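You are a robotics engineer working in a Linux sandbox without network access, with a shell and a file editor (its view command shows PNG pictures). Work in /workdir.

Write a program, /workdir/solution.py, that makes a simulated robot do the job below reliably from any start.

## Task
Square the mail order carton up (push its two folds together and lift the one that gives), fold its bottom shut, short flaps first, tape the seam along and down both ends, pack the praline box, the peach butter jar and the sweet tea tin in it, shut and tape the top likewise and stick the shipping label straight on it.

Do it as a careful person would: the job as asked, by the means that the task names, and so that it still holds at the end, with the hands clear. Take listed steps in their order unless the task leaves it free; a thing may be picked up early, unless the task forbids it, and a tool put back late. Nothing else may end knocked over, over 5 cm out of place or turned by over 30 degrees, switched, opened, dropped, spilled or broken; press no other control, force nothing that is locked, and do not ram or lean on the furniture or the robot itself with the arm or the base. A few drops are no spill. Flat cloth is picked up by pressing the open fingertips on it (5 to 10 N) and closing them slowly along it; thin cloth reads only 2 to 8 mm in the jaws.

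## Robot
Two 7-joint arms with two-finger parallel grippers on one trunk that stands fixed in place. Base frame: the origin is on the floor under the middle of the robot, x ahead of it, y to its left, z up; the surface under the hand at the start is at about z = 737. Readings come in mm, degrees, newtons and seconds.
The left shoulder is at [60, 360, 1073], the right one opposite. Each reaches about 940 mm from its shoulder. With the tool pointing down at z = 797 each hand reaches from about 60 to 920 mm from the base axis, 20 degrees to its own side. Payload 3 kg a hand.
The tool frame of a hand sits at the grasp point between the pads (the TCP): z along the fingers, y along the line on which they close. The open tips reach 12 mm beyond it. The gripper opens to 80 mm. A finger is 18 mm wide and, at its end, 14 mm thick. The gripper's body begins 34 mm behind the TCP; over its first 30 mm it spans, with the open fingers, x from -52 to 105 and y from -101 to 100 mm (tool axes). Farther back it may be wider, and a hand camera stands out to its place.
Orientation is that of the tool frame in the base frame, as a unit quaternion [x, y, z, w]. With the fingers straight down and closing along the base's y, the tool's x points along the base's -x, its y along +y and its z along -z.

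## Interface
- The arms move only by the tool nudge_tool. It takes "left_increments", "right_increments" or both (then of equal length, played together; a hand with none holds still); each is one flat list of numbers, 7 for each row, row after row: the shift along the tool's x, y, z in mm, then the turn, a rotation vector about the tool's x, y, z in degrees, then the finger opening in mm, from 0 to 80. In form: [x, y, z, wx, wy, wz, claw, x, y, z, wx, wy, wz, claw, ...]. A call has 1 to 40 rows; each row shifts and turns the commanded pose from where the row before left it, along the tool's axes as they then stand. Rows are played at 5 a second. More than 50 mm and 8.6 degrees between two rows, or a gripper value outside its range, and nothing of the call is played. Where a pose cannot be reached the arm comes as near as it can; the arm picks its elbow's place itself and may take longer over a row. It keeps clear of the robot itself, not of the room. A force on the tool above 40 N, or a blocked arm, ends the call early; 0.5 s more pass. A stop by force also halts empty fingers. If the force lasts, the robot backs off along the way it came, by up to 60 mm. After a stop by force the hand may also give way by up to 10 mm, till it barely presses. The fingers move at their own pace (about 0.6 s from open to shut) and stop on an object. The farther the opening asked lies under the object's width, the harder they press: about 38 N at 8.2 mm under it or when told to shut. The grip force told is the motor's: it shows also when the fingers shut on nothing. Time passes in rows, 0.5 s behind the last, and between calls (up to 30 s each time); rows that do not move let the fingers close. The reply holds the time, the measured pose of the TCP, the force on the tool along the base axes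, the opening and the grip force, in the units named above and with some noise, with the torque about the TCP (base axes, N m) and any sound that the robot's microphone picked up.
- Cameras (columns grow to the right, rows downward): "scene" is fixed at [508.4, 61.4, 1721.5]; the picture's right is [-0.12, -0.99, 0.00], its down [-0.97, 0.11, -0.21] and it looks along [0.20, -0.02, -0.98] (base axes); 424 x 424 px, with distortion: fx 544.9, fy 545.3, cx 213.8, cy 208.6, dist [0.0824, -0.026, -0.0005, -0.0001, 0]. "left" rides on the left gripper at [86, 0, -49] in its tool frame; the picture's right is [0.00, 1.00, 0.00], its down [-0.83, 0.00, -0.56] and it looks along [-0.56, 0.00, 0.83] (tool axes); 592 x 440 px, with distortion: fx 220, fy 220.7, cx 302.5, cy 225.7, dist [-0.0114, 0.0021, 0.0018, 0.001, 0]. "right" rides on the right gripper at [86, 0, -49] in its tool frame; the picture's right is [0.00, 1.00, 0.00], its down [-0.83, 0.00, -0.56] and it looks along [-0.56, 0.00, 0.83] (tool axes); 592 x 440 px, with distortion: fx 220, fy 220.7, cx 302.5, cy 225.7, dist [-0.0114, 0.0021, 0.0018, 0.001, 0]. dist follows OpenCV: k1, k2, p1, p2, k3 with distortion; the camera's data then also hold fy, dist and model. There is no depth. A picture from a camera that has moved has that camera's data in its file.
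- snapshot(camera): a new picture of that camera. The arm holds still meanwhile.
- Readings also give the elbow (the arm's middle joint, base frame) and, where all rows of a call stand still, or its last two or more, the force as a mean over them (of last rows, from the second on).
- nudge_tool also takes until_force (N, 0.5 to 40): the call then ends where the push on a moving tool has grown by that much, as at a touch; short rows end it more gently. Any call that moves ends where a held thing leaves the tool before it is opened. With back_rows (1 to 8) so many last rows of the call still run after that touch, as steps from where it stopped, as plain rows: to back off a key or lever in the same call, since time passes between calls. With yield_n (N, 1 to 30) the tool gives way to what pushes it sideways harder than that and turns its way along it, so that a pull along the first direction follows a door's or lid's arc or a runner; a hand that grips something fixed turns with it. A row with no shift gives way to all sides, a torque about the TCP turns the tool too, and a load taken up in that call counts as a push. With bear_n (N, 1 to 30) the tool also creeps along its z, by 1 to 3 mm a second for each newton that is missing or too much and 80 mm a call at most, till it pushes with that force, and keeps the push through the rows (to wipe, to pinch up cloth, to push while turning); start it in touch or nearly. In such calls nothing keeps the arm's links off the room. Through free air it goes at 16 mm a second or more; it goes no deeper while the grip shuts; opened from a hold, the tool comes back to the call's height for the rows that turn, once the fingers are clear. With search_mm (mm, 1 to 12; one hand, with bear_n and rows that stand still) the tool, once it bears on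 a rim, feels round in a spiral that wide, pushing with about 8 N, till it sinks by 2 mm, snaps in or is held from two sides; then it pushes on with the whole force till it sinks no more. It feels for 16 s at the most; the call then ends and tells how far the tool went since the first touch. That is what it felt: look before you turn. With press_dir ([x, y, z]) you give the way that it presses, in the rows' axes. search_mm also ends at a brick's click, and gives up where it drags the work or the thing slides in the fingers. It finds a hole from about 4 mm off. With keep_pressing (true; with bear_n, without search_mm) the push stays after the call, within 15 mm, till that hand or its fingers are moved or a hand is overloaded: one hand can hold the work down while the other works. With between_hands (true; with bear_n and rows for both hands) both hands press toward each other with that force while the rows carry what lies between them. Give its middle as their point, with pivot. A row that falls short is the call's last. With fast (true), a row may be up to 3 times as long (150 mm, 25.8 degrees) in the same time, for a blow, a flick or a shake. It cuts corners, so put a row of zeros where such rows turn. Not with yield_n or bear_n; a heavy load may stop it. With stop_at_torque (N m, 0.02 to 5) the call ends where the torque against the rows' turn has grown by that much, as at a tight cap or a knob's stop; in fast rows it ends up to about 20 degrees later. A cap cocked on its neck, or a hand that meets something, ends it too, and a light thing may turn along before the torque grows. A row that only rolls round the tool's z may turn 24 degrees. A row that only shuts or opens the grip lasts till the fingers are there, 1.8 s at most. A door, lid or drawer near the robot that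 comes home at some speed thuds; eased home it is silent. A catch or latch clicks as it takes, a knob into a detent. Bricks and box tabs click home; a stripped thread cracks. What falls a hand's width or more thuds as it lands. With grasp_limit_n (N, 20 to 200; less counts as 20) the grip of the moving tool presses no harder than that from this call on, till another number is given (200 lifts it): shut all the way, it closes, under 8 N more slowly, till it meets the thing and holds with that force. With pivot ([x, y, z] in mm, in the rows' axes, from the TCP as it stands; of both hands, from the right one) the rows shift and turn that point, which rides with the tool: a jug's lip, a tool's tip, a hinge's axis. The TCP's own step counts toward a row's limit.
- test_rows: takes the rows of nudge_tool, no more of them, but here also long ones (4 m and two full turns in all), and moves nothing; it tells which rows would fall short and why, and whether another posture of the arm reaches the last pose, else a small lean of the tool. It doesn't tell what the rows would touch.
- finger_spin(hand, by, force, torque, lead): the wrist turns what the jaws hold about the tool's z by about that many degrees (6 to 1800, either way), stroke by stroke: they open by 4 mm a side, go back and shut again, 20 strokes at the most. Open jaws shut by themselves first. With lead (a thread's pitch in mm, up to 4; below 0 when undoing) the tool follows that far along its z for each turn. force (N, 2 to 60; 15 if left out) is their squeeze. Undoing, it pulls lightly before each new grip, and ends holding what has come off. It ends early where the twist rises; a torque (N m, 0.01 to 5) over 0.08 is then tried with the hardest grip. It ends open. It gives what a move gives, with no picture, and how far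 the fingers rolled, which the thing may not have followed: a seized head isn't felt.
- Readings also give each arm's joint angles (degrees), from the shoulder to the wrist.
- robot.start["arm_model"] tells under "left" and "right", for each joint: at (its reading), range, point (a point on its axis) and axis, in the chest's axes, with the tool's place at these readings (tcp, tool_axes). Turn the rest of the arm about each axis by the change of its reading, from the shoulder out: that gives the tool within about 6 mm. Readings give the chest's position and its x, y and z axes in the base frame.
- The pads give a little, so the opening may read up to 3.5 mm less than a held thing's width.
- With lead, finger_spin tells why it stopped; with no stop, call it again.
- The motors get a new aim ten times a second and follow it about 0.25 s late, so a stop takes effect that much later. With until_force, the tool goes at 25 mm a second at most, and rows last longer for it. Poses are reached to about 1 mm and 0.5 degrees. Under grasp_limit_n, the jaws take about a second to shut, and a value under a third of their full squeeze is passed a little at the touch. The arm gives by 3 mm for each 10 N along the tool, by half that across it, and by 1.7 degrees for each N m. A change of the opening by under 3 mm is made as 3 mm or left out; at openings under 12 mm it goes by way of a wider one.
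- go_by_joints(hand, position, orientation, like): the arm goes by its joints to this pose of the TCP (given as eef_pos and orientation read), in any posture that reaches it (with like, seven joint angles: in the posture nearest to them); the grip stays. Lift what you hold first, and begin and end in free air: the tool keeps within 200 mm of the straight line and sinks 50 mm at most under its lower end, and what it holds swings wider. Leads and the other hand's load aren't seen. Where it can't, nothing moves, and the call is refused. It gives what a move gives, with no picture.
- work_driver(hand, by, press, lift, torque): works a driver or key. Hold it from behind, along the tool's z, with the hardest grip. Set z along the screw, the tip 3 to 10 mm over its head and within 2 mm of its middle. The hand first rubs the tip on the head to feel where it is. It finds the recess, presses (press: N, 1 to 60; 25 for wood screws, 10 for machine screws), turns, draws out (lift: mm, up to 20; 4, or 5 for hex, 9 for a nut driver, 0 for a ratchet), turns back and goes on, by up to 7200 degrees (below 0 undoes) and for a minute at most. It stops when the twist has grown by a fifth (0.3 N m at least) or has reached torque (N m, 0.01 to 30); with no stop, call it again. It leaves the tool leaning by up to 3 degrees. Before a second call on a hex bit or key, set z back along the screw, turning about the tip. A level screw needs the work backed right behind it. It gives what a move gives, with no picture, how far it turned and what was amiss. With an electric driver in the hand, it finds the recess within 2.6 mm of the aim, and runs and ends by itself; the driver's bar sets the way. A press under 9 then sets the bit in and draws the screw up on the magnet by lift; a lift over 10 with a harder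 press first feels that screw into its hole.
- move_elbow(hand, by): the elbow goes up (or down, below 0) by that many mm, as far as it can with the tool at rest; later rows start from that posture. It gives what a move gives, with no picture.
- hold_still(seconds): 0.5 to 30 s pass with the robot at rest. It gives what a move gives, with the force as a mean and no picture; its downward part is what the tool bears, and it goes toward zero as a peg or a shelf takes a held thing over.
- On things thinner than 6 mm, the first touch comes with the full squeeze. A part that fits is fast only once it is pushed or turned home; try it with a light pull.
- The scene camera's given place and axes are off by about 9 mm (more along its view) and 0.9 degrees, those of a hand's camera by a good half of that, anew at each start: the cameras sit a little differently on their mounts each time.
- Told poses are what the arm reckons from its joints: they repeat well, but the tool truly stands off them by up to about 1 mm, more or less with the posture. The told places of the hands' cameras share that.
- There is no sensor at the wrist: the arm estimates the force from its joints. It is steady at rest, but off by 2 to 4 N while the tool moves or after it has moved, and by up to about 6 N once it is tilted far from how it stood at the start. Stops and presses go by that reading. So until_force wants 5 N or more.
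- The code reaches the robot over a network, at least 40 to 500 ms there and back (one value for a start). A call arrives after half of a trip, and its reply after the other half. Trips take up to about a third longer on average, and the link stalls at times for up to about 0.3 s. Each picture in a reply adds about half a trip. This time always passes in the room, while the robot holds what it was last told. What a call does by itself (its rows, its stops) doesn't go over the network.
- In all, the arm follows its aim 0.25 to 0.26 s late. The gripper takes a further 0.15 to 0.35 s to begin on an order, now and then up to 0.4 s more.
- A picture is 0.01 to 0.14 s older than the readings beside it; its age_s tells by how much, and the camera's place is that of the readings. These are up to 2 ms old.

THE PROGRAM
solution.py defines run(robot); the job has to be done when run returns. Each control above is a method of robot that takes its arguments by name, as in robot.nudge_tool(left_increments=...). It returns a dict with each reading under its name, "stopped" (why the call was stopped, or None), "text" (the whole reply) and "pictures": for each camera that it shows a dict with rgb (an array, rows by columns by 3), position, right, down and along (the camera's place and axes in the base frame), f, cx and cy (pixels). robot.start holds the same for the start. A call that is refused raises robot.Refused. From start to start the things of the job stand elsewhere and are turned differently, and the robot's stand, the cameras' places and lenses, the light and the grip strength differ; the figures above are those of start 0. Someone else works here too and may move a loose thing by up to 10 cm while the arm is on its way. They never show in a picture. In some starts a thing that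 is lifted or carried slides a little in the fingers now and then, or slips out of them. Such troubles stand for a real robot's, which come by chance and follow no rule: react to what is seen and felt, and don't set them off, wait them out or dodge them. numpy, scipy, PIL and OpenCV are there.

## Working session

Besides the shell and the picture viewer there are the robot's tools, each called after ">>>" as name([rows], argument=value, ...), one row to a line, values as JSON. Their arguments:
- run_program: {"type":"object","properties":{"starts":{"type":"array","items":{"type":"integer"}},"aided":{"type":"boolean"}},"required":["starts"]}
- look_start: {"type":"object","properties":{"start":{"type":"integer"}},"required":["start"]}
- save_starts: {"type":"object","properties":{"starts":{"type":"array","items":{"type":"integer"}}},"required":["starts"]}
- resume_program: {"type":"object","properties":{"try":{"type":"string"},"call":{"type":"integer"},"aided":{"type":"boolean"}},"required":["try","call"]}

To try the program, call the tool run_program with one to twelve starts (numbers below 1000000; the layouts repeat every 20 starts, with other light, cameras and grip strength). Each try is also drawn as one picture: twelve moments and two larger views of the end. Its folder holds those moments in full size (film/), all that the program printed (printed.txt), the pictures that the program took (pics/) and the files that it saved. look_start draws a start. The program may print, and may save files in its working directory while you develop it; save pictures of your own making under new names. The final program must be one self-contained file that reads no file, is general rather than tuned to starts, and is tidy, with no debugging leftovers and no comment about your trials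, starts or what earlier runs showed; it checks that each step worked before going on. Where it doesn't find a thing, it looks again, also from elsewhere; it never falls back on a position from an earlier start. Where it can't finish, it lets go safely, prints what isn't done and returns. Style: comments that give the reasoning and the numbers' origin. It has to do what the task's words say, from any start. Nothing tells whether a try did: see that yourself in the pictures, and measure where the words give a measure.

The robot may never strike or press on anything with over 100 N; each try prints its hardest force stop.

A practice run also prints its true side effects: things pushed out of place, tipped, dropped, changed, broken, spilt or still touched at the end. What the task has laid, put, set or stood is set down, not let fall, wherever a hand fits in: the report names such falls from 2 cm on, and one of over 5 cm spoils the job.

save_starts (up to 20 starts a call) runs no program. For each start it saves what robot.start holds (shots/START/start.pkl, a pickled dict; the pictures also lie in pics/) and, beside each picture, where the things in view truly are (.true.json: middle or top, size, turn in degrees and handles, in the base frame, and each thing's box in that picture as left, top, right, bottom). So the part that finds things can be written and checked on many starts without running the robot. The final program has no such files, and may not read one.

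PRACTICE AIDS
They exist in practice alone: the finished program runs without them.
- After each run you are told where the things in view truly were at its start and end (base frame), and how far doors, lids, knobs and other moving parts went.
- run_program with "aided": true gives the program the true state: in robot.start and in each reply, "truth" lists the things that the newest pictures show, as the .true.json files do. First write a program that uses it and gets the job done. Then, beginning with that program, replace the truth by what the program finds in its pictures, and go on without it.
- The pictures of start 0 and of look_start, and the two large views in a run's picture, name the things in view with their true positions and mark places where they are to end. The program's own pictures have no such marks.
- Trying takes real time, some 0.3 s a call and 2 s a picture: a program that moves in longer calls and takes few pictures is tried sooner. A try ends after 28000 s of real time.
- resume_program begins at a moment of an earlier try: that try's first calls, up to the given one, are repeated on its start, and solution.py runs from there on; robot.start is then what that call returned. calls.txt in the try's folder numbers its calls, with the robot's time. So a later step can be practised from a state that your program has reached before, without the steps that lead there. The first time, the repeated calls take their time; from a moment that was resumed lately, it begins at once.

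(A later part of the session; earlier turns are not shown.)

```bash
                    start, end = good.place.pose(grasp), goal.pose(grasp)
                    if ease(hand, end, solids) > 2 and self.can_fetch(hand, start, [end]):
                        return hand, grasp
            raise Trouble(f"the {good.name} cannot be got out of the way")

        hand, grasp = self.take(good, choose, GENTLE)
        start, end = good.place.pose(grasp).opened(0), goal.pose(grasp).opened(0)
        # It is carried just above the table, unless it has to pass over things (75 mm tall at most).
        way = [good.place.toward(goal, f) for f in steps(0.1, 1, 0.1)]
        swept = np.vstack([np.vstack([good.solids(at)[0].skin(), hand_points(at.pose(grasp))]) for at in way])
        lift = 20 if clearance(swept + 15 * UP, solids) > 4 else 95
        self.move({hand: [start.raised(lift), end.raised(lift), end.raised(12)]}, 20, 5)
        self.put_down(hand, end)
        good.place = goal
        self.move({hand: end.raised(120).opened(grasp.opening)})
        self.see_again(good, hand)
        self.travel(hand, self.parked(hand))

    # ---------------------------------------------------------------------------------
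    # Squaring the carton up
    # ---------------------------------------------------------------------------------

    @staticmethod
    def at_folds(poses, lean=5):
        """Paths for both hands that hold the tube by its folds, from (place, angle, squeeze).

        The left fold is at the end of the 200 mm wall that lies on the table; the right one
        swings on the 140 mm wall about its other end. The fingers are 24 mm apart, which keeps
        the carton from turning, and the right ones turn with the rising wall."""
        left, right = [], []
        for place, angle, squeeze in poses:
            left.append(tip_at(place(-25, 100 - squeeze, 3.5), leaning(place, LEFT, lean), 24, -1))
            right.append(tip_at(place(-25, squeeze - 100 - 140 * cos(angle), 3 + 140 * sin(angle)),
                                leaning(place, RIGHT, np.interp(angle, [20, 52], [lean, -10])), 24, -1))
        return {LEFT: left, RIGHT: right}

    def open_carton(self):
        """Draw the flat carton to the table's edge, so that its lower flap sticks out 32 mm and can
        be pinched later. Then push the two folds together and lift the right one.

        Fingers that lean over the carton (-20) keep it flat, and the hands clear of its
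        neighbours; fingers that lean away from it open it."""
        flat, goal = self.flat, self.spot.shifted(-17, 0)
        place = flat.shifted(0, 70)     # the middle of the long wall underneath
        apart = {hand: path[0] for hand, path in self.at_folds([(place, FLAT, -10)], -20).items()}
        above = {hand: pose.raised(140) for hand, pose in apart.items()}
        if flat.distance(FLAT_CARTON.find(self.arms.look(above), self.table_z, flat)[0]) > 8:
            self.survey()               # two views can take the table's edge for the carton's
            if flat.distance(self.flat) > 8:
                raise Trouble("the flat carton has been moved")
            self.move(above)
        self.move({hand: pose.raised(12) for hand, pose in apart.items()}, 16)
        self.arms.settle(BOTH)
        self.move(apart, 5)
        if max(self.arms.lag(hand)[2] for hand in BOTH) > 5:
            raise Trouble("the fingers do not get down beside the flat carton")
        self.move(self.at_folds([(place, FLAT, 5)], -20), 4)
        self.move(self.at_folds([(place.toward(goal, f), FLAT, 5) for f in steps(0, 1, 0.1)], -20), 8)
        self.move(self.at_folds([(goal, FLAT, -4)], -20), 4)
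        self.move(self.at_folds([(goal, FLAT, -4)]), spin=5)
        self.lift_fold(goal)
        # The creases spring back to about 24 degrees; the hand eases the fold down before it lets go.
        self.move(self.at_folds([(goal, a, (a - 28) / 6) for a in steps(52, 28, 3.4)]))
        self.move(self.at_folds([(goal, 28, -12)]), 3)
        self.move({hand: self.arms.aim[hand].moved(hand * 10 * goal.ey + 160 * UP) for hand in BOTH})
        self.tube = Tube(goal, 24)
        if self.see_tube().angle < 14:  # too low for a fingertip under the fold
            self.tube = None
            raise Trouble("the carton did not open")

    def lift_fold(self, place):
        """Lead the right fold up its arc; the squeeze falls from 22 N to 7 N as the tube opens.
        At 31 degrees the hands lag by 16 mm together, or by 28 mm if the carton has come up
        flat. Then it is laid back and squeezed harder."""
        def arc(angles):
            return self.at_folds([(place, a, np.interp(a, [15, 27, 39, 50], [squeeze, 9, 6, 4])) for a in angles])

        for squeeze in (12, 15, 18):
            self.move(arc([FLAT]), 3)
            self.move(arc(np.r_[steps(FLAT, 16, 1.2), steps(18, 31, 2.6)]))
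            if (self.arms.lag(LEFT) - self.arms.lag(RIGHT)) @ place.ey < 22:
                self.move(arc(steps(31, 52, 2.6)))
                return
            self.move(arc(steps(31, FLAT, 3)))
        raise Trouble("the carton stays flat")

    def square_carton(self):
        """Hold the lower flap where it sticks out and push the right wall up. Creases spring back
        by about 45 degrees, so the wall is taken that far past upright and held there; if it
        then falls short, a little further."""
        self.check_room()
        tube = self.see_tube()
        pinch = Pose(tube(-106, 0, 2), axes(tube.ex, -tube.ey), 26)     # the tips stay 6 mm short of the table

        def at_wall(angle, away=0):
            if angle < 90:      # the fold slides along the fingers, 14 mm above their tips
                y, z = -103 - away - 140 * cos(angle), 140 * sin(angle) - 14 - away
            else:               # the tips press on the wall, 15 mm from the fold
                y, z = -100 - 125 * cos(angle) - 3.5 * sin(angle), 3.5 + 125 * sin(angle) - 3.5 * cos(angle)
            return tip_at(tube(0, y, z), leaning(tube, RIGHT, 0), 24, -1)

        start = at_wall(tube.angle, 11)
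        halfway = Pose(tube(-190, 100, 150), axes(tube.ex - UP + 0.2 * tube.ey, UP), 26)
        self.arms.set_posture(LEFT, ELBOW_OUT)
        self.move({LEFT: [halfway, pinch.backed(38)], RIGHT: [start.raised(200), start.raised(60)]})
        self.move({LEFT: pinch, RIGHT: start}, 10)
        self.pinch_flap(LEFT)
        angle, furthest = tube.angle - 4, 134
        for _ in range(5):
            self.move({RIGHT: [at_wall(a) for a in steps(angle, furthest, 3.5)]})
            self.arms.wait(8)
            angle = 68          # well clear of the wall once it has sprung back
            self.move({RIGHT: [at_wall(a) for a in steps(furthest, angle, 7)] + [at_wall(angle).raised(120)]})
            self.tube = Tube(tube, 86)
            if self.see_tube([RIGHT]).angle > 86.5:     # folding the flaps does the rest
                return
            furthest = min(furthest + 1 + 0.8 * (90 - self.tube.angle), 152)
            self.move({RIGHT: at_wall(angle).raised(120)})
        raise Trouble("the carton does not stay square")

    def stand_carton_up(self):
        """Take the tube 12 mm in from the end of its upper flap, let it swing under the hand and
        stand it on the spot, bottom up, the seam pointing away from the robot. It stands on the
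        edges of its top flaps, so it is set 9 mm further onto the table."""
        tube, spot = self.tube, self.spot
        self.arms.release(LEFT, 30)
        upper = Pose(tube(-108, -2 * HALF_WIDTH * cos(tube.angle), SKIN + 2 * HALF_WIDTH), axes(tube.ex, tube.ey), 30)
        before = upper.backed(42)
        self.move({LEFT: [self.arms.aim[LEFT].backed(38), before._replace(R=axes(tube.ex, UP)), before],
                   RIGHT: self.parked(RIGHT).moved(-60 * spot.ey)})
        self.move({LEFT: upper}, 15)
        self.pinch_flap(LEFT)
        down = Pose(spot(9, HALF_WIDTH, TUBE_LENGTH - 12), axes(-UP, -spot.ex), 0)
        self.move({LEFT: [upper.raised(60).opened(0), down.raised(70)]}, 20, 6)
        self.arms.wait(1)               # till it hangs still
        self.move({LEFT: down.raised(5)}, 6)
        self.move({LEFT: down}, 2)
        self.arms.release(LEFT, 20)
        self.move({LEFT: down.raised(80).opened(20)}, 20)
        self.box = Carton(spot, BOTTOM_UP)
E
cat > tmp/j2.py <<'E'

    # ---------------------------------------------------------------------------------
    # Folding the flaps
    #
    # A crease takes a set while it is held, so each flap is kept down for a few seconds.
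    # The fingers then follow it back up, so that it does not flick the carton about.
    # ---------------------------------------------------------------------------------

    def nearer_hand(self):
        """The hand that better reaches the carton's far end."""
        return LEFT if self.box(HALF_LENGTH, 0, 0)[1] > 0 else RIGHT

    def crease_short_flap(self, hand, which, aside, orientation):
        """Fold a short flap 10 degrees past flat by its edge; it then rests at about 48 degrees."""
        flap, start = self.box.flap(which, aside), self.box.angles[which]

        def pressing(angle):
            pitch = np.interp(angle, [0, 50], [8, 0]) if which == FAR else 0     # 30 mm more reach
            R = turn(self.box.ey, -pitch) @ orientation
            return tip_at(flap.by_edge(angle), R, 0, -np.sign(R[2, 0]))

        self.move({hand: [pressing(start).raised(90), pressing(start).raised(15)], -hand: self.parked(-hand)})
        self.move({hand: pressing(start)}, 4)
        self.move({hand: [pressing(a) for a in steps(start, 100, 3.5)]})
        self.arms.wait(2)
        self.move({hand: [pressing(a) for a in (80, 65, 50)] + [pressing(48).raised(25)]}, 10)
        self.move({hand: pressing(48).raised(70)})

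    def check_short_flap(self, which):
        if self.see_box((self.box.angles | {which: 48}).values()).angles[which] < FOLDED:
            raise Trouble(f"the {which} flap does not stay folded")

    def check_folded(self):
        """Long flaps that lie on the short ones rest at 46 degrees and hold those down to 80."""
        angles = self.see_box((80, 80, 46, 46)).angles
        if min(angles[LEFT], angles[RIGHT]) < FOLDED or min(angles[NEAR], angles[FAR]) < 55:
            raise Trouble("the flaps do not lie in their order")

    def fold_short_bottom_flaps(self):
        """The empty carton is too light to be pushed sideways, so its flaps are steered by their
        edges from above, or held in a pinch."""
        hand = self.nearer_hand()
        for which in (NEAR, FAR):
            if self.box.angles[which] < FOLDED:
                # The palm goes between the long flaps; the lean lifts the camera over one of them.
                orientation = leaning(self.box.shifted(0, 0, -hand * 8), hand, 25, camera=-1)
                self.crease_short_flap(hand, which, -hand * 28, orientation)
                self.check_short_flap(which)

    def on_long_flap(self, hand, which, angle):
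        """The pose that steers a long bottom flap by its edge, pressing with 5 to 9 N."""
        box, overlap = self.box, np.interp(angle, [20, 60, 90], [5, 3, 4])
        # While the flap on the hand's own side still stands, the palm has to lie along it.
        R = axes(-UP, -box.ex) if which == hand else leaning(box.shifted(0, 0, -hand * 18), hand, 0, camera=-1)
        return tip_at(box.flap(which).point(angle, FLAP, SKIN * sin(angle)) - overlap * UP, R)

    def crease_long_flap(self, hand, which, start):
        pressing = functools.partial(self.on_long_flap, hand, which)
        self.move({hand: [pressing(a) for a in steps(start, 90, 4)]})
        self.arms.wait(3)
        self.move({hand: [pressing(a) for a in (80, 70, 60, 50)] + [pressing(48).raised(45)]}, 12)

    def cover_short_flaps(self, hand):
        """Short flaps that have sprung back are in the long ones' way. So this hand holds both
        down, a finger on each, while the other pinches a long flap at its near end and rolls it
        over them. From 42 degrees on that flap keeps them under, and this hand takes it over."""
        box, other = self.box, -hand
        start = box.angles[other]

        def pinching(angle, x=-94):
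            return Pose(box.flap(other, x).point(angle, 38), axes(box.ex, box.flap(other).along(angle)))

        def on_short_flaps(y, height):
            R = leaning(box.shifted(0, 0, -hand * 5), hand, 19, camera=-1)
            return tip_at(box(0, hand * y, box.hinge + height), R, 80, -1)

        halfway = Pose(box(-180, other * 200, box.hinge + 80), axes(box.R @ [0.7, 0.5 * other, -1], UP), 36)
        taking_over = self.on_long_flap(hand, other, 49)
        self.move({other: [halfway, pinching(start, -150)], hand: on_short_flaps(-10, 130)})
        self.move({other: pinching(start), hand: on_short_flaps(-10, 60)}, 12)
        self.pinch_flap(other)
        self.move({hand: on_short_flaps(-10, -3)}, 5)
        self.move({other: [pinching(a) for a in steps(start, 42, 5)]})
        self.move({hand: [on_short_flaps(-5, 15), on_short_flaps(5, 55), on_short_flaps(5, 90).opened(0)]}, 8)
        self.move({other: [pinching(46), pinching(50)]})
        self.move({hand: [taking_over.raised(45), taking_over.raised(10)]})
        self.move({hand: taking_over}, 3)
        self.arms.release(other, 12)
        self.move({other: pinching(50, -150)}, 10)
        self.move({other: [pinching(0, -190).moved(other * 70 * box.ey),
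                           halfway.moved(other * 60 * box.ey + 30 * UP).opened(80)]})
        self.crease_long_flap(hand, other, 49)

    def fold_long_bottom_flaps(self):
        hand = self.nearer_hand()
        if self.box.angles[-hand] < FOLDED:
            self.cover_short_flaps(hand)
        start = self.box.angles[hand]
        self.move({hand: self.on_long_flap(hand, hand, start).raised(25)}, 20)
        self.move({hand: self.on_long_flap(hand, hand, start)}, 4)
        self.crease_long_flap(hand, hand, start)
        self.move({hand: self.arms.aim[hand].raised(60)})
        self.check_folded()

    def on_rim(self, x):
        """The left hand on the left wall's rim, to pin the carton (with about 14 N) while the
        near flap is pushed. The fingers are wide apart, so it cannot turn either."""
        return tip_at(self.box(x, 75, self.box.top + 7), leaning(self.box, LEFT, 13), 80, 1)

    def spread_top(self):
        """Bend the long flaps and the near one outward, to let the palm down to the rim. Each
        goes some 50 degrees beyond where it is to rest. The long ones are pushed at the same
        time, so that the pushes cancel."""
        box = self.box

        def long_flaps(angles, lift=0):
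            paths = {}
            for hand in BOTH:
                R = leaning(box, hand, 15)      # keeps the two wrists apart
                points = [box.flap(hand).from_inside(a, R[:, 2], -2 * FINGER_HALF * R[:, 0]) for a in angles]
                paths[hand] = [tip_at(point, R, 30, 1).raised(lift) for point in points]
            return paths

        def near_flap(angle):
            # The shut fingers are 28 mm thick; they lean away from the left hand.
            point = box.flap(NEAR, -30).from_inside(angle, -UP, 28 * box.ex) + 14 * box.ex
            return tip_at(point, leaning(box, RIGHT, 28), 0, 1)

        start = 10 + max(0, box.angles[LEFT], box.angles[RIGHT])
        self.move(long_flaps([start], 60))
        self.move(long_flaps([start]), 20)
        self.move(long_flaps(steps(start, -120, 7)))
        self.arms.wait(3)
        self.move(long_flaps((-90, -70, -50)), 10)
        self.move(long_flaps([-50], 90))
        box = self.see_box((0, *SPREAD[1:]))

        start, pinning = box.angles[NEAR] + 12, self.on_rim(25)
        self.move({LEFT: [pinning.raised(110), pinning.raised(18)],
                   RIGHT: [near_flap(start).raised(70), near_flap(start)]})
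        self.arms.press(LEFT, pinning, 15)
        self.move({RIGHT: [near_flap(a) for a in steps(start, -105, 6)]})
        self.arms.wait(3)
        self.move({RIGHT: [near_flap(a) for a in (-85, -63, -42)]})
        self.move({hand: self.arms.aim[hand].moved(100 * UP + hand * 40 * box.ey) for hand in BOTH})
        angles = self.see_box(SPREAD).angles
        if max(angles[NEAR], angles[LEFT], angles[RIGHT]) > -35:
            raise Trouble("the top flaps do not stay spread")

    def fold_near_top_flap(self):
        """It is spread outward, so it is pushed up from outside while the carton is pinned. From
        70 degrees on the push is downward, and the left hand makes way."""
        box = self.box

        def near_flap(angle):
            lean, pitch = np.interp(angle, [70, 95], [30, 15]), np.interp(angle, [0, 90], [20, 0])
            return box.flap(NEAR, -25).from_outside(angle, leaning(box, RIGHT, lean, pitch))

        start, pinning = box.angles[NEAR], self.on_rim(42)
        outside = near_flap(start).moved(-35 * box.ex)
        self.arms.set_posture(RIGHT, ELBOW_OUT)
        self.move({LEFT: [pinning.raised(110), pinning.raised(18)], RIGHT: [outside.raised(120), outside]})
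        self.arms.press(LEFT, pinning, 14)
        self.move({RIGHT: [near_flap(a) for a in steps(start, 70, 6)]})
        self.move({LEFT: [pinning.raised(60), pinning.moved(130 * UP + 80 * box.ey)]})
        self.move({RIGHT: [near_flap(a) for a in (80, 90, 100, 108)]})      # down to just above the goods
        self.arms.wait(3)
        self.move({RIGHT: [near_flap(a) for a in (90, 70, 50, 35)] + [near_flap(35).raised(80)]})

    def fold_short_top_flaps(self):
        if self.box.angles[NEAR] < FOLDED:
            self.fold_near_top_flap()
            self.check_short_flap(NEAR)
        if self.box.angles[FAR] < FOLDED:
            hand = self.nearer_hand()
            self.crease_short_flap(hand, FAR, hand * 15, leaning(self.box, hand, 12))
            self.check_short_flap(FAR)

    def fold_long_top_flaps(self):
        """Each hand sweeps its long flap up and over; the goods' weight keeps the carton in place.
        The right hand holds both short flaps down until the left long flap lies on them."""
        box = self.box

        def long_flap(hand, angle):
            # Staggered by 110 mm and leaning outward, the hands miss each other over the seam.
            return box.flap(hand, -hand * 55).from_outside(angle, leaning(box, hand, 35))

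        on_short_flaps = tip_at(box(-5, -25, box.hinge), leaning(box, RIGHT, 25), 80, 1)
        self.move({RIGHT: [on_short_flaps.raised(130), on_short_flaps.raised(75)], LEFT: self.parked(LEFT)})
        if box.angles[RIGHT] < 0:
            self.move({RIGHT: on_short_flaps.raised(-6)}, 8)
        for hand in BOTH:
            if hand == RIGHT:
                self.move({RIGHT: on_short_flaps.raised(70)}, 20)
            start = box.angles[hand] - 20       # the fingers come in under the spread flap
            outside = long_flap(hand, start).moved(hand * 35 * box.ey)
            self.move({hand: [outside.raised(80), outside, long_flap(hand, start)]})
            self.move({hand: [long_flap(hand, a) for a in steps(start, 92, 6)] + [long_flap(hand, 90).raised(-6)]})
        self.arms.wait(6)
        self.move({hand: [long_flap(hand, a) for a in (75, 60, 45, 30)] + [long_flap(hand, 30).raised(80)]
                   for hand in BOTH})
        self.check_folded()

    # ---------------------------------------------------------------------------------
    # Taping
    # ---------------------------------------------------------------------------------

    def tape(self):
        self.hold_shut()
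        self.take_gun()
        self.lay_tape()
        self.put_gun_back()
        self.check_tape()

    def hold_shut(self):
        """Press both long flaps down with the left hand, a finger on each, pitched back to leave
        room for the gun. It presses (18 N) near the middle, or the tape's pull would tip the carton.

        The fingers come down 10 mm outside the flaps' edges, for an edge sticks to a pad and
        then drags the carton aside."""
        box = self.box
        holding = tip_at(box(-17, 0, box.top), axes(slanting(box.ex, 38), UP), None, -1)
        wide = np.clip(2 * (HALF_WIDTH + 10 - FLAP * sin(min(box.angles[LEFT], box.angles[RIGHT]))), 64, 80)
        halfway = Pose(box(-30, 30, box.top + 140), axes(box.R @ [0.4, -0.2, -1], box.ey), wide)
        self.move({LEFT: [halfway, holding.raised(75)]})
        self.move({LEFT: holding.raised(12)}, 6)
        holding = holding.moved(5 * box.ey)     # the right palm will pass close by the left camera
        self.move({LEFT: holding.raised(5).opened(52)}, 2)
        self.arms.press(LEFT, holding, 10)
        box = self.see_box(SHUT, holder=LEFT)
        if not -3 < box.local(holding.p)[1] < 15:
            raise Trouble("the fingers are not astride the seam")

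    def take_gun(self):
        """Bring the gun over the carton, nose down. There the left camera shows whether its roller
        is where the grip puts it. A gun that has slid down in the fingers is put back and taken
        anew; up to 11 mm off, the 48 mm tape still has a good hold on both flaps."""
        box, holding = self.box, self.arms.aim[LEFT]
        way_in = [gun_at(box, 134, box.top + 60, 60).moved(-150 * box.ey), gun_at(box, 120, box.top + 50, 86)]
        for leeway in range(7, 12):
            self.take(self.gun, lambda: (RIGHT, GUN_GRIP), HARDEST)
            self.gun_home = self.gun_home or self.gun.place
            self.move({RIGHT: self.arms.aim[RIGHT].raised(30), LEFT: holding}, 5)
            lifted = self.arms.aim[RIGHT].raised(60)
            self.move({RIGHT: [lifted, lifted._replace(p=box(20, -290, box.top + 110)), *way_in]}, 20, 6)
            self.move({RIGHT: gun_at(box, 84, box.top + 36, 92)}, 10)
            self.arms.wait(0.5)
            roller = box(84, 0, box.top + 36) + self.arms.lag(RIGHT)
            (aside, above), support = roller_offset(self.arms.picture(LEFT), roller, box.ey)
            if support > 0.35 and max(aside, -above) < leeway:
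                return
            self.move({RIGHT: way_in[::-1]}, 20, 6)
            self.put_gun_back()
        raise Trouble("the tape gun does not sit right in the fingers")

    def put_gun_back(self):
        home = self.gun_home.pose(GUN_GRIP).opened(0)
        self.travel(RIGHT, home, 25)
        self.put_down(RIGHT, home)
        self.gun.place = self.gun_home
        self.move({RIGHT: self.over(home).opened(80)})

    def roller_at(self, x, z, dip):
        """The right hand's pose with the roller's axle at x along the seam and z above the carton's top."""
        return gun_at(self.box, x, self.box.top + z, dip)

    def touch_wall(self, side, z, dip):
        """Bring the roller (12 mm in radius) up to the far (1) or the near wall (-1) until the
        tape is heard to rip off the roll, as it does where it takes hold. Gives the axle's x."""
        for gap in range(18, -4, -2):
            self.move({RIGHT: self.roller_at(side * (END + gap), z, dip)}, 3)
            if "rip" in self.arms.heard:
                break
        return side * (END + gap)

    def lay_tape(self):
        """Roll the tape up the far wall, along the seam and down the near wall, and cut it. Its
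        ends come out about 60 mm long. The roller keeps 4 mm off the carton's corners, where it
        would catch on the flaps' edges; the taut tape wraps them by itself."""
        box, gun = self.box, self.roller_at
        self.move({RIGHT: [gun(END + 25, 30, 86), gun(END + 24, -52, 86)]}, 10)
        unloaded = max(0, self.arms.lag(RIGHT)[2])      # a long carry may end some mm off its aim
        far = self.touch_wall(1, -52, 86)
        # Sideways the gun gives about 1.4 mm a newton, so it is led well into the wall.
        self.move({RIGHT: [gun(far - 3, -50, 86), gun(far - 5, -42, 85), gun(far - 6, -5, 81)]}, 3)
        self.move({RIGHT: [gun(far + 6, -2, 86), gun(far + 8, 8, 88), gun(END + 8, 16, 90), gun(END - 8, 16, 94)]}, 3)
        self.arms.press(RIGHT, gun(END - 8, 11, 94), unloaded + 3)
        self.move({RIGHT: self.arms.aim[RIGHT].moved(-18 * box.ex)}, 5)
        if self.arms.pose(RIGHT).opening > self.arms.held[RIGHT] + 5:       # the handle levers the fingers open
            raise Trouble("the tape gun has caught on the carton")
        rolling = self.arms.aim[RIGHT].raised(self.arms.lag(RIGHT)[2] - unloaded - 4)       # 7 N
        self.pin_beside_seam()
        self.move({RIGHT: [rolling, rolling.moved(-176 * box.ex)]}, 5)
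        round_corner = [gun(-END - 16 * sin(a), 16 * cos(a), 94 - 0.95 * a) for a in steps(0, 90, 15)]
        self.move({RIGHT: [*round_corner, gun(-END - 20, -15, 6)]}, 10, 4)
        near = self.touch_wall(-1, -15, 6)
        self.move({RIGHT: [gun(near + 2, -25, 6), gun(near + 2, -54, 6)]}, 4)
        self.move({RIGHT: gun(near - 5, -54, 6)}, 3)
        # Raising the handle swings the blade, 26 mm from the roller's axle, against the tape until
        # that snaps. The axle backs away meanwhile, so that the blade stays off the board.
        for dip, gap in ((40, 3), (50, 3), (55, 3), (60, 2), (64, 1), (68, -1), (70, -3)):
            self.move({RIGHT: gun(near - gap - max(0, 26 * cos(116 - dip) - 12), -54, dip)}, 40, 2)
            if "snap" in self.arms.heard:
                break
        self.move({RIGHT: gun(-END - 50, -58, dip)}, 4)
        self.move({RIGHT: gun(-END - 50, 60, dip)}, 20)
        self.move({RIGHT: gun(-END, 80, dip).moved(-250 * box.ey), LEFT: self.beside_seam().raised(120)})

    def beside_seam(self):
        """The left hand on the left long flap, leaning out of the gun's way."""
        return tip_at(self.box(-20, 58, self.box.top), leaning(self.box, LEFT, 35), 80, 1)

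    def pin_beside_seam(self):
        """Once the roller keeps the flaps down, the left hand leaves the seam and pins the carton
        at its side (16 N) against the tape's pull."""
        box, astride, beside = self.box, self.arms.aim[LEFT], self.beside_seam()
        halfway = Pose(box(-70, 130, box.top + 70), axes(box.R @ [0.4, -0.5, -1], box.ey), 80)
        away = [astride.moved(box.R @ shift) for shift in ([0, 0, 12], [-30, 0, 45], [-60, 120, 70])]
        self.move({LEFT: [*away, halfway, beside.raised(40), beside.raised(8)]})
        self.arms.press(LEFT, beside, 9)

    def check_tape(self):
        """One camera looks back at the far wall, the other at the near one; both see the seam."""
        box, hand = self.box, self.nearer_hand()
        beyond = Pose(box(160, hand * 15, box.top + 50), axes(slanting(box.ex, 25), heading(box.yaw + hand * 25)), 80)
        views = self.arms.look({hand: [self.watching(hand), beyond.raised(60), beyond], -hand: self.parked(-hand)})
        self.move({hand: [beyond.raised(60), self.parked(hand)]})
        views += self.arms.look({-hand: viewpoint(-hand, box(-60, 0, box.top), 150, 45, 260)})
        self.move({-hand: self.watching(-hand)})
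        bare = [part for part, support in box.tape_support(views).items() if support < 0.45]
        if bare:
            raise Trouble(f"no tape shows on the {' and the '.join(bare)}")

    # ---------------------------------------------------------------------------------
    # Turning the carton over and packing it
    # ---------------------------------------------------------------------------------

    def turn_over(self):
        """Turn the carton over between the fingertips of both hands, pressed on its long walls.

        The wrists have to stay above the table, so it goes in two quarter turns, with a new hold
        while it rests on its end wall. The heights along the way keep its lowest corner off the
        table, and the hands travel along x so that it ends up where it stood."""
        self.check_room()
        box = self.see_box(SHUT)

        def hold(way, gap, step):
            """way: (x, z, angle) of the point between the hands; gap: from the tips to the walls."""
            paths = {hand: [] for hand in BOTH}
            for (x, z, angle), hand in itertools.product(way, BOTH):
                tilt = 13 * cos(angle)      # lifts the wrists; from 17 degrees on the pads lose their hold
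                R = turn(box.ey, angle) @ turn(box.ex, hand * tilt) @ axes(-hand * box.ey, -UP)
                y = hand * (HALF_WIDTH + SKIN + gap + FINGER_HALF * abs(sin(tilt)))
                paths[hand].append(tip_at(box(x, y, z), R, 40))
            self.move(paths, step)

        def carry(way, step):
            hold(way, -7, step)             # a squeeze of 13 N
            if (self.arms.lag(LEFT) - self.arms.lag(RIGHT)) @ box.ey < 6:
                raise Trouble("the carton is not between the hands")

        self.move({hand: Pose(box(-60, hand * 130, 240), leaning(box, hand, 45), 40) for hand in BOTH})
        hold([(-60, 190, 0)], 25, 40)
        hold([(-60, 152, 0)], 12, 40)       # 20 mm from the taped bottom, which stiffens the walls
        carry([(-60, 152, 0)], 3)
        carry([(-60, 190, 0)], 12)
        carry([(a - 60, 190 + min(1.1 * a, 47), a) for a in steps(0, 75, 15)], 20)
        carry([(32, 220, 90), (32, 175, 90)], 15)
        carry([(32, 164, 90)], 3)           # the hold is END + 60 from the wall it now rests on
        hold([(32, 164, 90), (-35, 146, 90)], 6, 10)
        carry([(-35, 146, 90)], 3)
        carry([(-35, 178, 90)] + [(0.8 * a - 107, 190, a) for a in steps(105, 180, 15)] + [(37, 103, 180)], 20)
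        carry([(37, 91, 180)], 3)           # the second hold is 91 mm from the bottom
        hold([(37, 91, 180)], 10, 5)
        self.move({hand: [Pose(box(0, hand * 130, 150), axes(-UP - 3 * hand * box.ey, UP), 30),
                          Pose(box(0, hand * 150, 260), axes(-UP - 0.7 * hand * box.ey, -box.ex))] for hand in BOTH})
        self.box = Carton(box, UPRIGHT)

    def packing_pose(self, good, hand):
        """The praline box goes lengthwise into the far half: with the palm at the rim it stands
        on its lower edge, and settles as it is let go. The jar and the tin go side by side into
        the near half, also set down on an edge, tilted by 13 degrees to lift the palm over the
        near flap."""
        box = self.box
        if good is self.praline:
            # Near the end of the arm's reach the wrist leans back, which gains 4 mm a degree.
            lean = np.clip((20 - reach_left(hand, Pose(box(36, 0, 68), axes(-UP, -box.ex)))) / 4, 0, 8)
            return Pose(box(36 - lean, 0, 68 + lean), axes(slanting(box.ex, lean), -box.ex))
        side = LEFT if good is self.tin else RIGHT
        height = FLOOR + (good.size[2] - 4) * cos(13) + 26 * sin(13)
        return Pose(box(-43, side * 33, height), axes(slanting(-box.ex, 13), hand * box.ey))

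    def pack_good(self, good):
        def carrying(hand, grasp):
            """The way comes in from the side, above the spread flaps: that is within reach, and
            off the upright far flap."""
            start, middle, end = rolling_over(hand, good.place.pose(grasp).opened(0).raised(160),
                                              self.packing_pose(good, hand).raised(155))
            return [start, middle.moved(-max(0, self.box.local(middle.p)[0]) * self.box.ex), end]

        def choose():
            for hand, grasp in self.good_grasps(good, good.place, True):
                if self.can_fetch(hand, good.place.pose(grasp), carrying(hand, grasp)):
                    return hand, grasp
            raise Trouble(f"the {good.name} cannot be packed from where it is")

        hand, grasp = self.take(good, choose, GENTLE)
        end = self.packing_pose(good, hand)
        self.move({hand: [self.arms.aim[hand].raised(40), *carrying(hand, grasp)], -hand: self.parked(-hand)})
        self.put_down(hand, end.raised(1), leeway=18)       # slid further than that, it would have fallen
        for pose in (end.raised(170).opened(80), viewpoint(hand, end.p, 130, 5, 280)):
            views = self.arms.look({hand: pose})
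            place, support = good.shape.find(views, self.table_z + FLOOR, Place(end.p, self.box.yaw))
            # The walls hide a part of its outline, so less support will do than on the table.
            if support > 0.6 * good.least_support and self.box.contains(place):
                self.on_table.remove(good)
                self.see_box()
                return
        raise Trouble(f"the {good.name} does not show in the carton")

    def pack(self):
        for good in self.goods:
            if good in self.on_table:
                self.pack_good(good)

    # ---------------------------------------------------------------------------------
    # The label
    # ---------------------------------------------------------------------------------

    def see_label(self):
        """Look at the label from close by, until it shows where it was expected."""
        for _ in range(4):
            before = self.label.place
            views = self.arms.look({LEFT: [self.parked(LEFT), viewpoint(LEFT, before(-20, 0, 75), 150, 50, 230)]})
            if not self.locate(self.label, views, before):
                self.seek(self.label)
            elif before.distance(self.label.place) < 8:
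                return
        raise Trouble("the label cannot be made out on its feeder")

    def peeling(self):
        """The poses before the label, pinching its free end (which has no glue), and with the
        label drawn its own length up and back off the feeder. The fingers dip by 35 degrees to
        keep the wrist above the table."""
        place = self.label.place
        pinch = Pose(place(-44.5, 0, 92), axes(slanting(place.ex, 55), place.ey), 40)
        return pinch.moved(-40 * place.ex - 7 * UP), pinch, pinch.moved(58 * UP - 89 * place.ex).opened(0)

    def make_way_to_label(self):
        """The hand comes at the label low down. If the parcel is within 10 mm of its way, push it
        along the table's edge with two spread fingers, which keep it from turning."""
        before, pinch, peeled = self.peeling()
        swept = np.vstack([hand_points(pose) for pose in (before, pinch, pinch.toward(peeled, 0.5), peeled)])
        for _ in range(3):
            box = self.see_box(SHUT)
            parcel = standing(2 * HALF_LENGTH, 2 * HALF_WIDTH, box.top)
            if parcel.gap(box.local(swept)) > 10:
                return
            shift = next(s for s in itertools.count(0, 5) if parcel.gap(box.local(swept + s * self.edge.ey)) > 22)
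            beside = tip_at(box(0, HALF_WIDTH + 12, 64), leaning(box, LEFT, 15), 80, -1)
            self.move({LEFT: [beside.raised(120), beside.raised(55)], RIGHT: self.parked(RIGHT)})
            self.move({LEFT: [beside, beside.moved(-(shift + 10) * self.edge.ey)]}, 5)
            self.box = Carton(Place(box.origin - shift * self.edge.ey, box.yaw), UPRIGHT, SHUT)
            self.move({LEFT: self.arms.aim[LEFT].moved(20 * box.ey + 120 * UP)}, 15)
        raise Trouble("the parcel stays in the way to the label")

    def peel_label(self):
        before, pinch, peeled = self.peeling()
        self.arms.set_posture(LEFT, ELBOW_OUT)
        self.move({LEFT: before.raised(100)})
        self.move({LEFT: before}, 10)
        # The closing fingers tilt the label's end up, so the hand rises with it.
        self.move({LEFT: [pinch.raised(-below).opened(12 + 4 * below) for below in range(7, -1, -1)]}, 5)
        if not self.arms.grip(LEFT, HARDEST, -1, 2):
            raise Trouble("the fingers do not shut on the label")
        self.move({LEFT: peeled}, 4)

    def label_skew(self):
        """Paper is too thin to be felt in the fingers, so the right camera checks that it hangs
        there, and at what angle. That is good to 3 degrees, so under 6 counts as straight."""
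        tool = self.arms.pose(LEFT)

        def hanging(x):
            aside, out, skew, droop = x
            R = tool.R @ turn([0, 1, 0], skew) @ turn([1, 0, 0], droop)
            return HANGING_LABEL.posed(tool.p + tool.R @ [aside, 0, out], R)

        for azimuth in (75, 95):
            views = self.arms.look({RIGHT: viewpoint(RIGHT, tool.backed(-60).p, azimuth, 60, 260)})
            fits = [refine(views, hanging, [0, 0, skew, droop], [2, 2, 2, 3])
                    for skew in (-10, 0, 10) for droop in (0, 10)]
            (_, _, skew, _), support = max(fits, key=lambda fit: fit[1])
            if support > 0.35:
                return skew if abs(skew) > 6 else 0
        raise Trouble("the label is not in the fingers")

    def stick_label(self):
        """Set the label's far end on the carton, swing the rest down about it and dab it fast.
        As on the instruction sheet it lies lengthwise beside the seam."""
        self.see_label()
        self.make_way_to_label()
        self.see_label()
        self.peel_label()
        box = self.box
        middle = Place(box(0, -33, box.top), box.yaw)

        def laying(angle, skew=0):
            # The first 28 mm of the label follow the fingers, which dip by 50 degrees; the other
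            # 78 mm lean on its far end at this angle.
            R = axes(slanting(box.ex, 40), box.ey) @ turn([0, 1, 0], -skew)
            return Pose(middle(55 - 78 * cos(angle) - 28 * cos(50), 0, 78 * sin(angle) + 28 * sin(50)), R)

        def dabbing(x):
            return tip_at(middle(x, 0, -4), leaning(box, RIGHT, 0))     # 7 N

        aside = self.parked(RIGHT).moved(-80 * box.ey)
        self.move({LEFT: [self.arms.aim[LEFT].raised(90), laying(59).raised(27)], RIGHT: aside}, 20)
        skew = self.label_skew()
        self.move({LEFT: laying(59, skew).raised(27), RIGHT: aside})
        self.move({LEFT: laying(59, skew)}, 5)
        self.move({LEFT: [laying(a, skew) for a in steps(59, 1, 5)]})
        self.arms.release(LEFT, 14)
        clear = laying(1, skew).backed(25)      # the lower finger slides out from under the label's end
        self.move({LEFT: clear}, 3)
        self.move({LEFT: [clear.raised(100), clear.moved(200 * UP + 250 * box.ey), self.parked(LEFT)]})
        # Four dabs with the shut fingertips, 28 mm across, cover its length.
        self.move({RIGHT: [dabbing(39).raised(70), dabbing(39).raised(20)]})
        self.move({RIGHT: [dabbing(x).raised(h) for x in (39, 13, -13, -39) for h in (16, 4, 0, 0, 0, 16)]}, 9)
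        self.move({RIGHT: dabbing(-39).raised(100)})

    def check_label(self):
        """Its outline and its white paper have to show on the parcel. This also leaves the hands clear."""
        box = self.see_box()
        views = [self.arms.picture(hand) for hand in BOTH]
        top = Place(box(0, 0, box.top), box.yaw)
        place, support = STUCK_LABEL.find(views, top.origin[2], top)
        paper = place.origin + LABEL_FACE @ place.R.T
        if support < 0.4 or max(view.sample(view.tint(grey), paper).mean() for view in views) < 0.5:
            raise Trouble("the label does not show on the carton")
        if abs(wrap(place.yaw - box.yaw, 180)) > 5:
            raise Trouble("the label is crooked")
E
cat tmp/j1.py tmp/j2.py > prog/40_job.py
python - <<'E'
import sys; sys.path.insert(0,'tools'); from ed import *
s=open('prog/10_geometry.py').read()
open('prog/10_geometry.py','w').write('''"""Put up a flat mail order carton, tape its bottom, pack three goods, tape its top and label it.

Seeing. Only the hand cameras are used: they get close, and they are calibrated against each
other at the outset. Each thing is found by fitting its outline to the pictures' edges. The
"support" of a fit runs from 0 (clutter) to 1 (every edge shows sharply); each least support in
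the code is a half to two thirds of what that thing scores in plain view.

Pressing. The force reading is off by up to 6 N, but the arms are springs of about 1.8 N a mm.
So a push is given as the depth by which a pose lies inside the work, and is felt as the lag
of the hand behind that pose.

Numbers. Those of the hand and the arm come from the robot's description and its arm model,
those of the things from calibrated pictures. Every pose is laid out from these, in the frame
of a thing as it was last seen. Poses named "halfway" only lead a hand round the carton and
set which way its wrist turns. The number after a path is its pace in mm a row: 2 to 5 in
contact, 10 to 20 near things, more in free air.

Each step checks its result. After a mishap the hands let go safely, the table is looked at
anew and the step is done again; if that does not help, run() says what is left undone.
"""
'''+s)
sub('''def turn(axis, degrees):''','''def slanting(toward, degrees):
    """The direction that is so far off straight down, toward a level direction."""
    return toward * sin(degrees) - UP * cos(degrees)


def turn(axis, degrees):''')
sub('''        return Pose(self.p + fraction * (other.p - self.p), self.R @ turned, self.opening if other.opening is None else other.opening)''','''        opening = self.opening if other.opening is None else other.opening
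        return Pose(self.p + fraction * (other.p - self.p), self.R @ turned, opening)''')
sub('''    def pose(self, local):
''','''    def pose(self, local):
        """A pose given in this frame, in the base frame."""
''')
sub('''    def hides(self, points, eye):
''','''    def hides(self, points, eye):
        """For each point, whether the line from it to the eye passes through the block."""
''')
sub('''def block(xs, ys, zs):
''','''def block(xs, ys, zs):
    """The upright block that spans these three ranges."""
''')
sub("axes(-UP * cos(lean) - side * sin(lean), camera * side)","axes(slanting(-side, lean), camera * side)")
sub("axes(-UP * cos(tilt) - out * sin(tilt), out)","axes(slanting(-out, tilt), out)")
sub('''and the fingers

# Two postures''','''and the fingers
TOUCH = 10                              # a force that is safely above the error of the reading

# Two postures''')
sub('''def rolling_over(hand, start, end):''','''def ease(hand, pose, solids):
    """The least margin of a pose: clear of the solids, and within reach and the wrist's range.
    The last two are rough estimates and count half."""
    margin = min(reach_left(hand, pose), 163 - abs(wrist_roll(hand, pose))) / 2
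    return min(margin, clearance(hand_points(pose), solids)) if margin > 0 else margin


def rolling_over(hand, start, end):''')
sub('''    def call(self, control, **arguments):
''','''    def call(self, control, **arguments):
        """Make a call. Fingers that have closed to a third of what they held have lost it."""
''')
sub('''            n = int(max(max(np.linalg.norm(b.p - a.p) / step, np.linalg.norm(a.turn_to(b)) / spin) for a, b in legs.values()) - 1e-6) + 1
''','''            longest = max(max(np.linalg.norm(b.p - a.p) / step, np.linalg.norm(a.turn_to(b)) / spin)
                          for a, b in legs.values())
            n = int(longest - 1e-6) + 1
''')
sub('''    def rows(self, ways):
''','''    def rows(self, ways):
        """The arguments of nudge_tool that lead the hands through these poses."""
''')
sub('''self.heard = ""

''','''self.heard = ""                 # the sounds since the last move began

''')
sub('''            played = min(left_over, 40)
''','''            played = min(left_over, 40)         # the most that one call takes
''')
sub('''    """Something on the table: how it looks, the room it takes, and where it was last seen."""

    def __init__(self, name, shape, bodies, least_support):
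        self.name, self.shape, self.bodies, self.least_support = name, shape, bodies, least_support
''','''    """Something on the table: how it looks, the room it takes, what the fingers read when they
    hold it, and where it was last seen."""

    def __init__(self, name, shape, bodies, width, least_support):
        self.name, self.shape, self.bodies = name, shape, bodies
        self.width, self.least_support = width, least_support
''')
sub('''for body in self.bodies]
''','''for body in self.bodies]

    def gap(self, solids, place=None):
        """How far it is from the nearest of the solids, where it is or at another place."""
        return clearance(self.solids(place)[0].skin(), solids)
''')
sub('[body], 0.35)','[body], width=47, least_support=0.35)')
sub('67)], 0.3)','67)], width=47, least_support=0.3)')
sub('66)], 0.4)','66)], width=47, least_support=0.4)')
sub('''    return Thing("tape gun", shape, [block((-17, 91), (-45, 63), (0, 58)), block((-153, -17), (-28, -6), (0, 47)),
                                     block((91, 155), (-63, -20), (0, 58))], 0.4)
''','''    bodies = [block((-17, 91), (-45, 63), (0, 58)), block((-153, -17), (-28, -6), (0, 47)),
              block((91, 155), (-63, -20), (0, 58))]       # roll, handle, nose
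    return Thing("tape gun", shape, bodies, width=22, least_support=0.4)


ROLLER = np.array([142.3, -50.8, 29.0])     # the roller's axle in the middle of the tape, in the gun's frame
''')
sub('''def label_on_feeder():''','''LABEL_FACE = patch(-45, 45, -28, 28, 0)     # points well inside the 104 x 68 mm label


def label_on_feeder():''')
sub('[(grey, patch(-45, 45, -28, 28, 75))]','[(grey, LABEL_FACE + 75 * UP)]')
sub('[(grey, patch(-45, 45, -28, 28, 0))]','[(grey, LABEL_FACE)]')
sub('''    return Thing("shipping label", shape, [block((-29, 90), (-60, 60), (0, 75)), block((-53, -29), (-34, 34), (66, 76))], 0.4)
''','''    feeder, free_end = block((-29, 90), (-60, 60), (0, 75)), block((-53, -29), (-34, 34), (66, 76))
    return Thing("shipping label", shape, [feeder, free_end], width=0, least_support=0.4)
''')
sub('''FLAP = 70
''','''END = HALF_LENGTH + SKIN                # the outer face of an end wall
FLAP = 70                               # from a flap's hinge to its free edge
TUBE_LENGTH = 241                       # over the straight flaps at both ends
FLAT = 2                                # the angle between the walls of the folded carton
''')
sub('''        return np.array(list(itertools.product(xs, ys, zs)), float)'''[4:],'''    return np.array(list(itertools.product(xs, ys, zs)), float)''')
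sub('''        keys, descriptors = cv2.SIFT_create(contrastThreshold=0.02, enable_precise_upscale=True).detectAndCompute(flat, mask)'''[4:],'''    sift = cv2.SIFT_create(contrastThreshold=0.02, enable_precise_upscale=True)
    keys, descriptors = sift.detectAndCompute(flat, mask)''')
sub('''    span = np.arange(-450, 450, 1.25)
''','''    span = np.arange(-450, 450, 1.25)       # a cell is about a pixel at the survey's distance
''')
sub('''so that the rays to the same landmark meet. Gives the mounts, or None."""''','''so that the rays to the same landmark meet. Gives the mounts, or None if fewer
    than ten landmarks for each of the twelve unknowns agree with them."""''')
sub('''    for (a, (rays_a, keys_a, angles_a, sizes)), (b, (rays_b, keys_b, angles_b, _)) in itertools.combinations(marked, 2):
''','''    for (a, marks_a), (b, marks_b) in itertools.combinations(marked, 2):
        (rays_a, keys_a, angles_a, sizes), (rays_b, keys_b, angles_b, _) = marks_a, marks_b
''')
sub('''        good = (abs(miss) < 12)''','''        # A true match misses by no more than the mounts' error, is not on the hand itself, and
        # lies the same way round on the table in both views.
        good = (abs(miss) < 12)''')
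sub('''    the pictures. Gives the parameters and the edges' mean support."""''','''    the pictures; stride is each one's first step. Gives them, and the edges' mean support."""''')
sub('''def figure(lines, blocks=(), spacing=4):
''','''def figure(lines, blocks=(), spacing=4):
    """The figure whose edges are these polylines."""
''')
sub('''    outline: polylines of its top, about at one height; whole: the figure with all its edges;
    tints: (colour, points) for points that show in that colour from most sides."""''','''    outline: polylines of its top, about at one height; yaws: the turns at which it is sought;
    tints: (colour, points) for points that show in that colour from most sides; whole: the
    figure with all its edges."""''')
sub('''        if near is None:
''','''        if near is None:                # all that the arms reach
''')
sub('''            weights = [view.sample(view.free, grid) * np.minimum(1, (400 / np.linalg.norm(grid - view.position, axis=2)) ** 4)
                       for view in views]
            return np.float32(sum(read(view, grid) * w for view, w in zip(views, weights)) / (sum(weights) + 0.1 * len(views)))
''','''            total, weights = 0, 0.1 * len(views)
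            for view in views:
                # Beyond 400 mm a pixel gets coarser than a cell, and the view counts less.
                nearness = np.minimum(1, 400 / np.linalg.norm(grid - view.position, axis=2))
                weight = view.sample(view.free, grid) * nearness ** 4
                total, weights = total + read(view, grid) * weight, weights + weight
            return np.float32(total / weights)

        def tinted(colour, z):
            return mean_over_views(z, lambda view, grid: view.sample(view.tint(colour), grid))
''')
sub('''        tints = [(mean_over_views(points[0][2], lambda view, grid: view.sample(view.tint(colour), grid)), np.array(points))
                 for colour, points in self.tints]
''','''        tints = [(tinted(colour, spots[0, 2]), spots) for colour, spots in self.tints]
''')
sub('''            supports[part] = max((view.support(offsets[:, None] + points, tangents) * view.sees(points, blocks)).mean(1).max()
                                 for view in views)
''','''            shown = [view.support(offsets[:, None] + points, tangents) * view.sees(points, blocks) for view in views]
            supports[part] = np.mean(shown, axis=2).max()
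''')
sub('''        """For each stretch of the 48 mm tape, how well the best view shows its two edges."""
        end = HALF_LENGTH + SKIN
        body = block((2 - end, end - 2),''','''        """For each stretch of the 48 mm tape, how well the best view shows its two edges. It may
        lie up to 12 mm off the seam."""
        body = block((2 - END, END - 2),''')
sub("[(end, -8), (end, -38)]","[(END, -8), (END, -38)]"); sub("[(-end, -8), (-end, -38)]","[(-END, -8), (-END, -38)]")
sub('''            c, s = cos(angles[i]), sin(angles[i])
            flaps.append(board(half_width - 3, FLAP, True).posed(middle + height * UP, R @ [[c, 0, -s], [0, 1, 0], [s, 0, c]]))
''','''            c, s = cos(angles[i]), sin(angles[i])
            folded = R @ [[c, 0, -s], [0, 1, 0], [s, 0, c]]
            flaps.append(board(half_width - 3, FLAP, True).posed(middle + height * UP, folded))
''')
sub('''"""The support for a part at every yaw and offset."""''','''"""The support for a part at every yaw and offset; an edge that does not show counts against it."""''')
sub('''            seen = [np.flatnonzero(view.sees(points, blocks))[::2] for view in views]
            votes = sum((view.support(offsets[:, None] + points[s], tangents[s]) - 0.1).sum(1) for view, s in zip(views, seen))
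''','''            votes = np.zeros(len(offsets))
            for view in views:
                seen = np.flatnonzero(view.sees(points, blocks))[::2]
                if len(seen):
                    votes += (view.support(offsets[:, None] + points[seen], tangents[seen]) - 0.1).sum(1)
''')
sub('''"""The tube as the views show it, and the support of that fit."""''','''"""The tube as the views show it, sought up to 24 mm and 24 degrees of opening from this
        one, and the support of that fit."""''')
sub('''        middle = self(-120.5,''','''        middle = self(-TUBE_LENGTH / 2,''')
sub('''        return joined(carton_parts(241, 180 - self.angle)).posed(middle, np.column_stack([self.ey, UP, self.ex]))''','''        walls = joined(carton_parts(TUBE_LENGTH, 180 - self.angle))
        return walls.posed(middle, np.column_stack([self.ey, UP, self.ex]))''')
sub('''

STEPS = ((''','''

# ======================================================================================
# The run
# ======================================================================================

STEPS = ((''')
E
grep -n "spot_thing\|\.ease\|out_of_the_way" prog/dev.py tools/*.py | cut -c1-80; export OMP_NUM_THREADS=1; python tools/build.py && MG=3 python tools/mock2.py | grep -v '| $' | cut -c1-160; python tools/same.py; awk 'length>120 {print FILENAME": "FNR": "length}' prog/[0-9]*.py; grep -h "spread_top.*nu\|fold_near_top_flap.*nu" runs/066_start131/log.txt | cut -c1-62 | sed -n '9,10p;15,16p'
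```

```text
tools/mc.py:26:                if job.edge.local(p.origin)[0]>45 and all(job.out
L0 spot [663, -20] t813  | HIT turn_over:1906 left shipping label -1
L9 spot [613, -46] t812  | HIT turn_over:1906 left shipping label -0
L15 spot [707, -24] t794  | HIT turn_over:1906 left shipping label -0
compared
prog/10_geometry.py: 137: 121
prog/35_things.py: 246: 126
#312 spread_top:1505 nu t582 l[4,-1,15]F[0,-1,21]w80 r[0,0,3]F
#314 spread_top:1507 nu t587 l[4,-1,14]F[0,-1,20]w80 r[1,0,0]F
#394 fold_near_top_flap:1529 nu t713 l[4,-1,13]F[0,0,14]w79 r[
#395 fold_near_top_flap:1530 nu t716 l[0,-1,1]F[0,-1,-1]w80 r[
```

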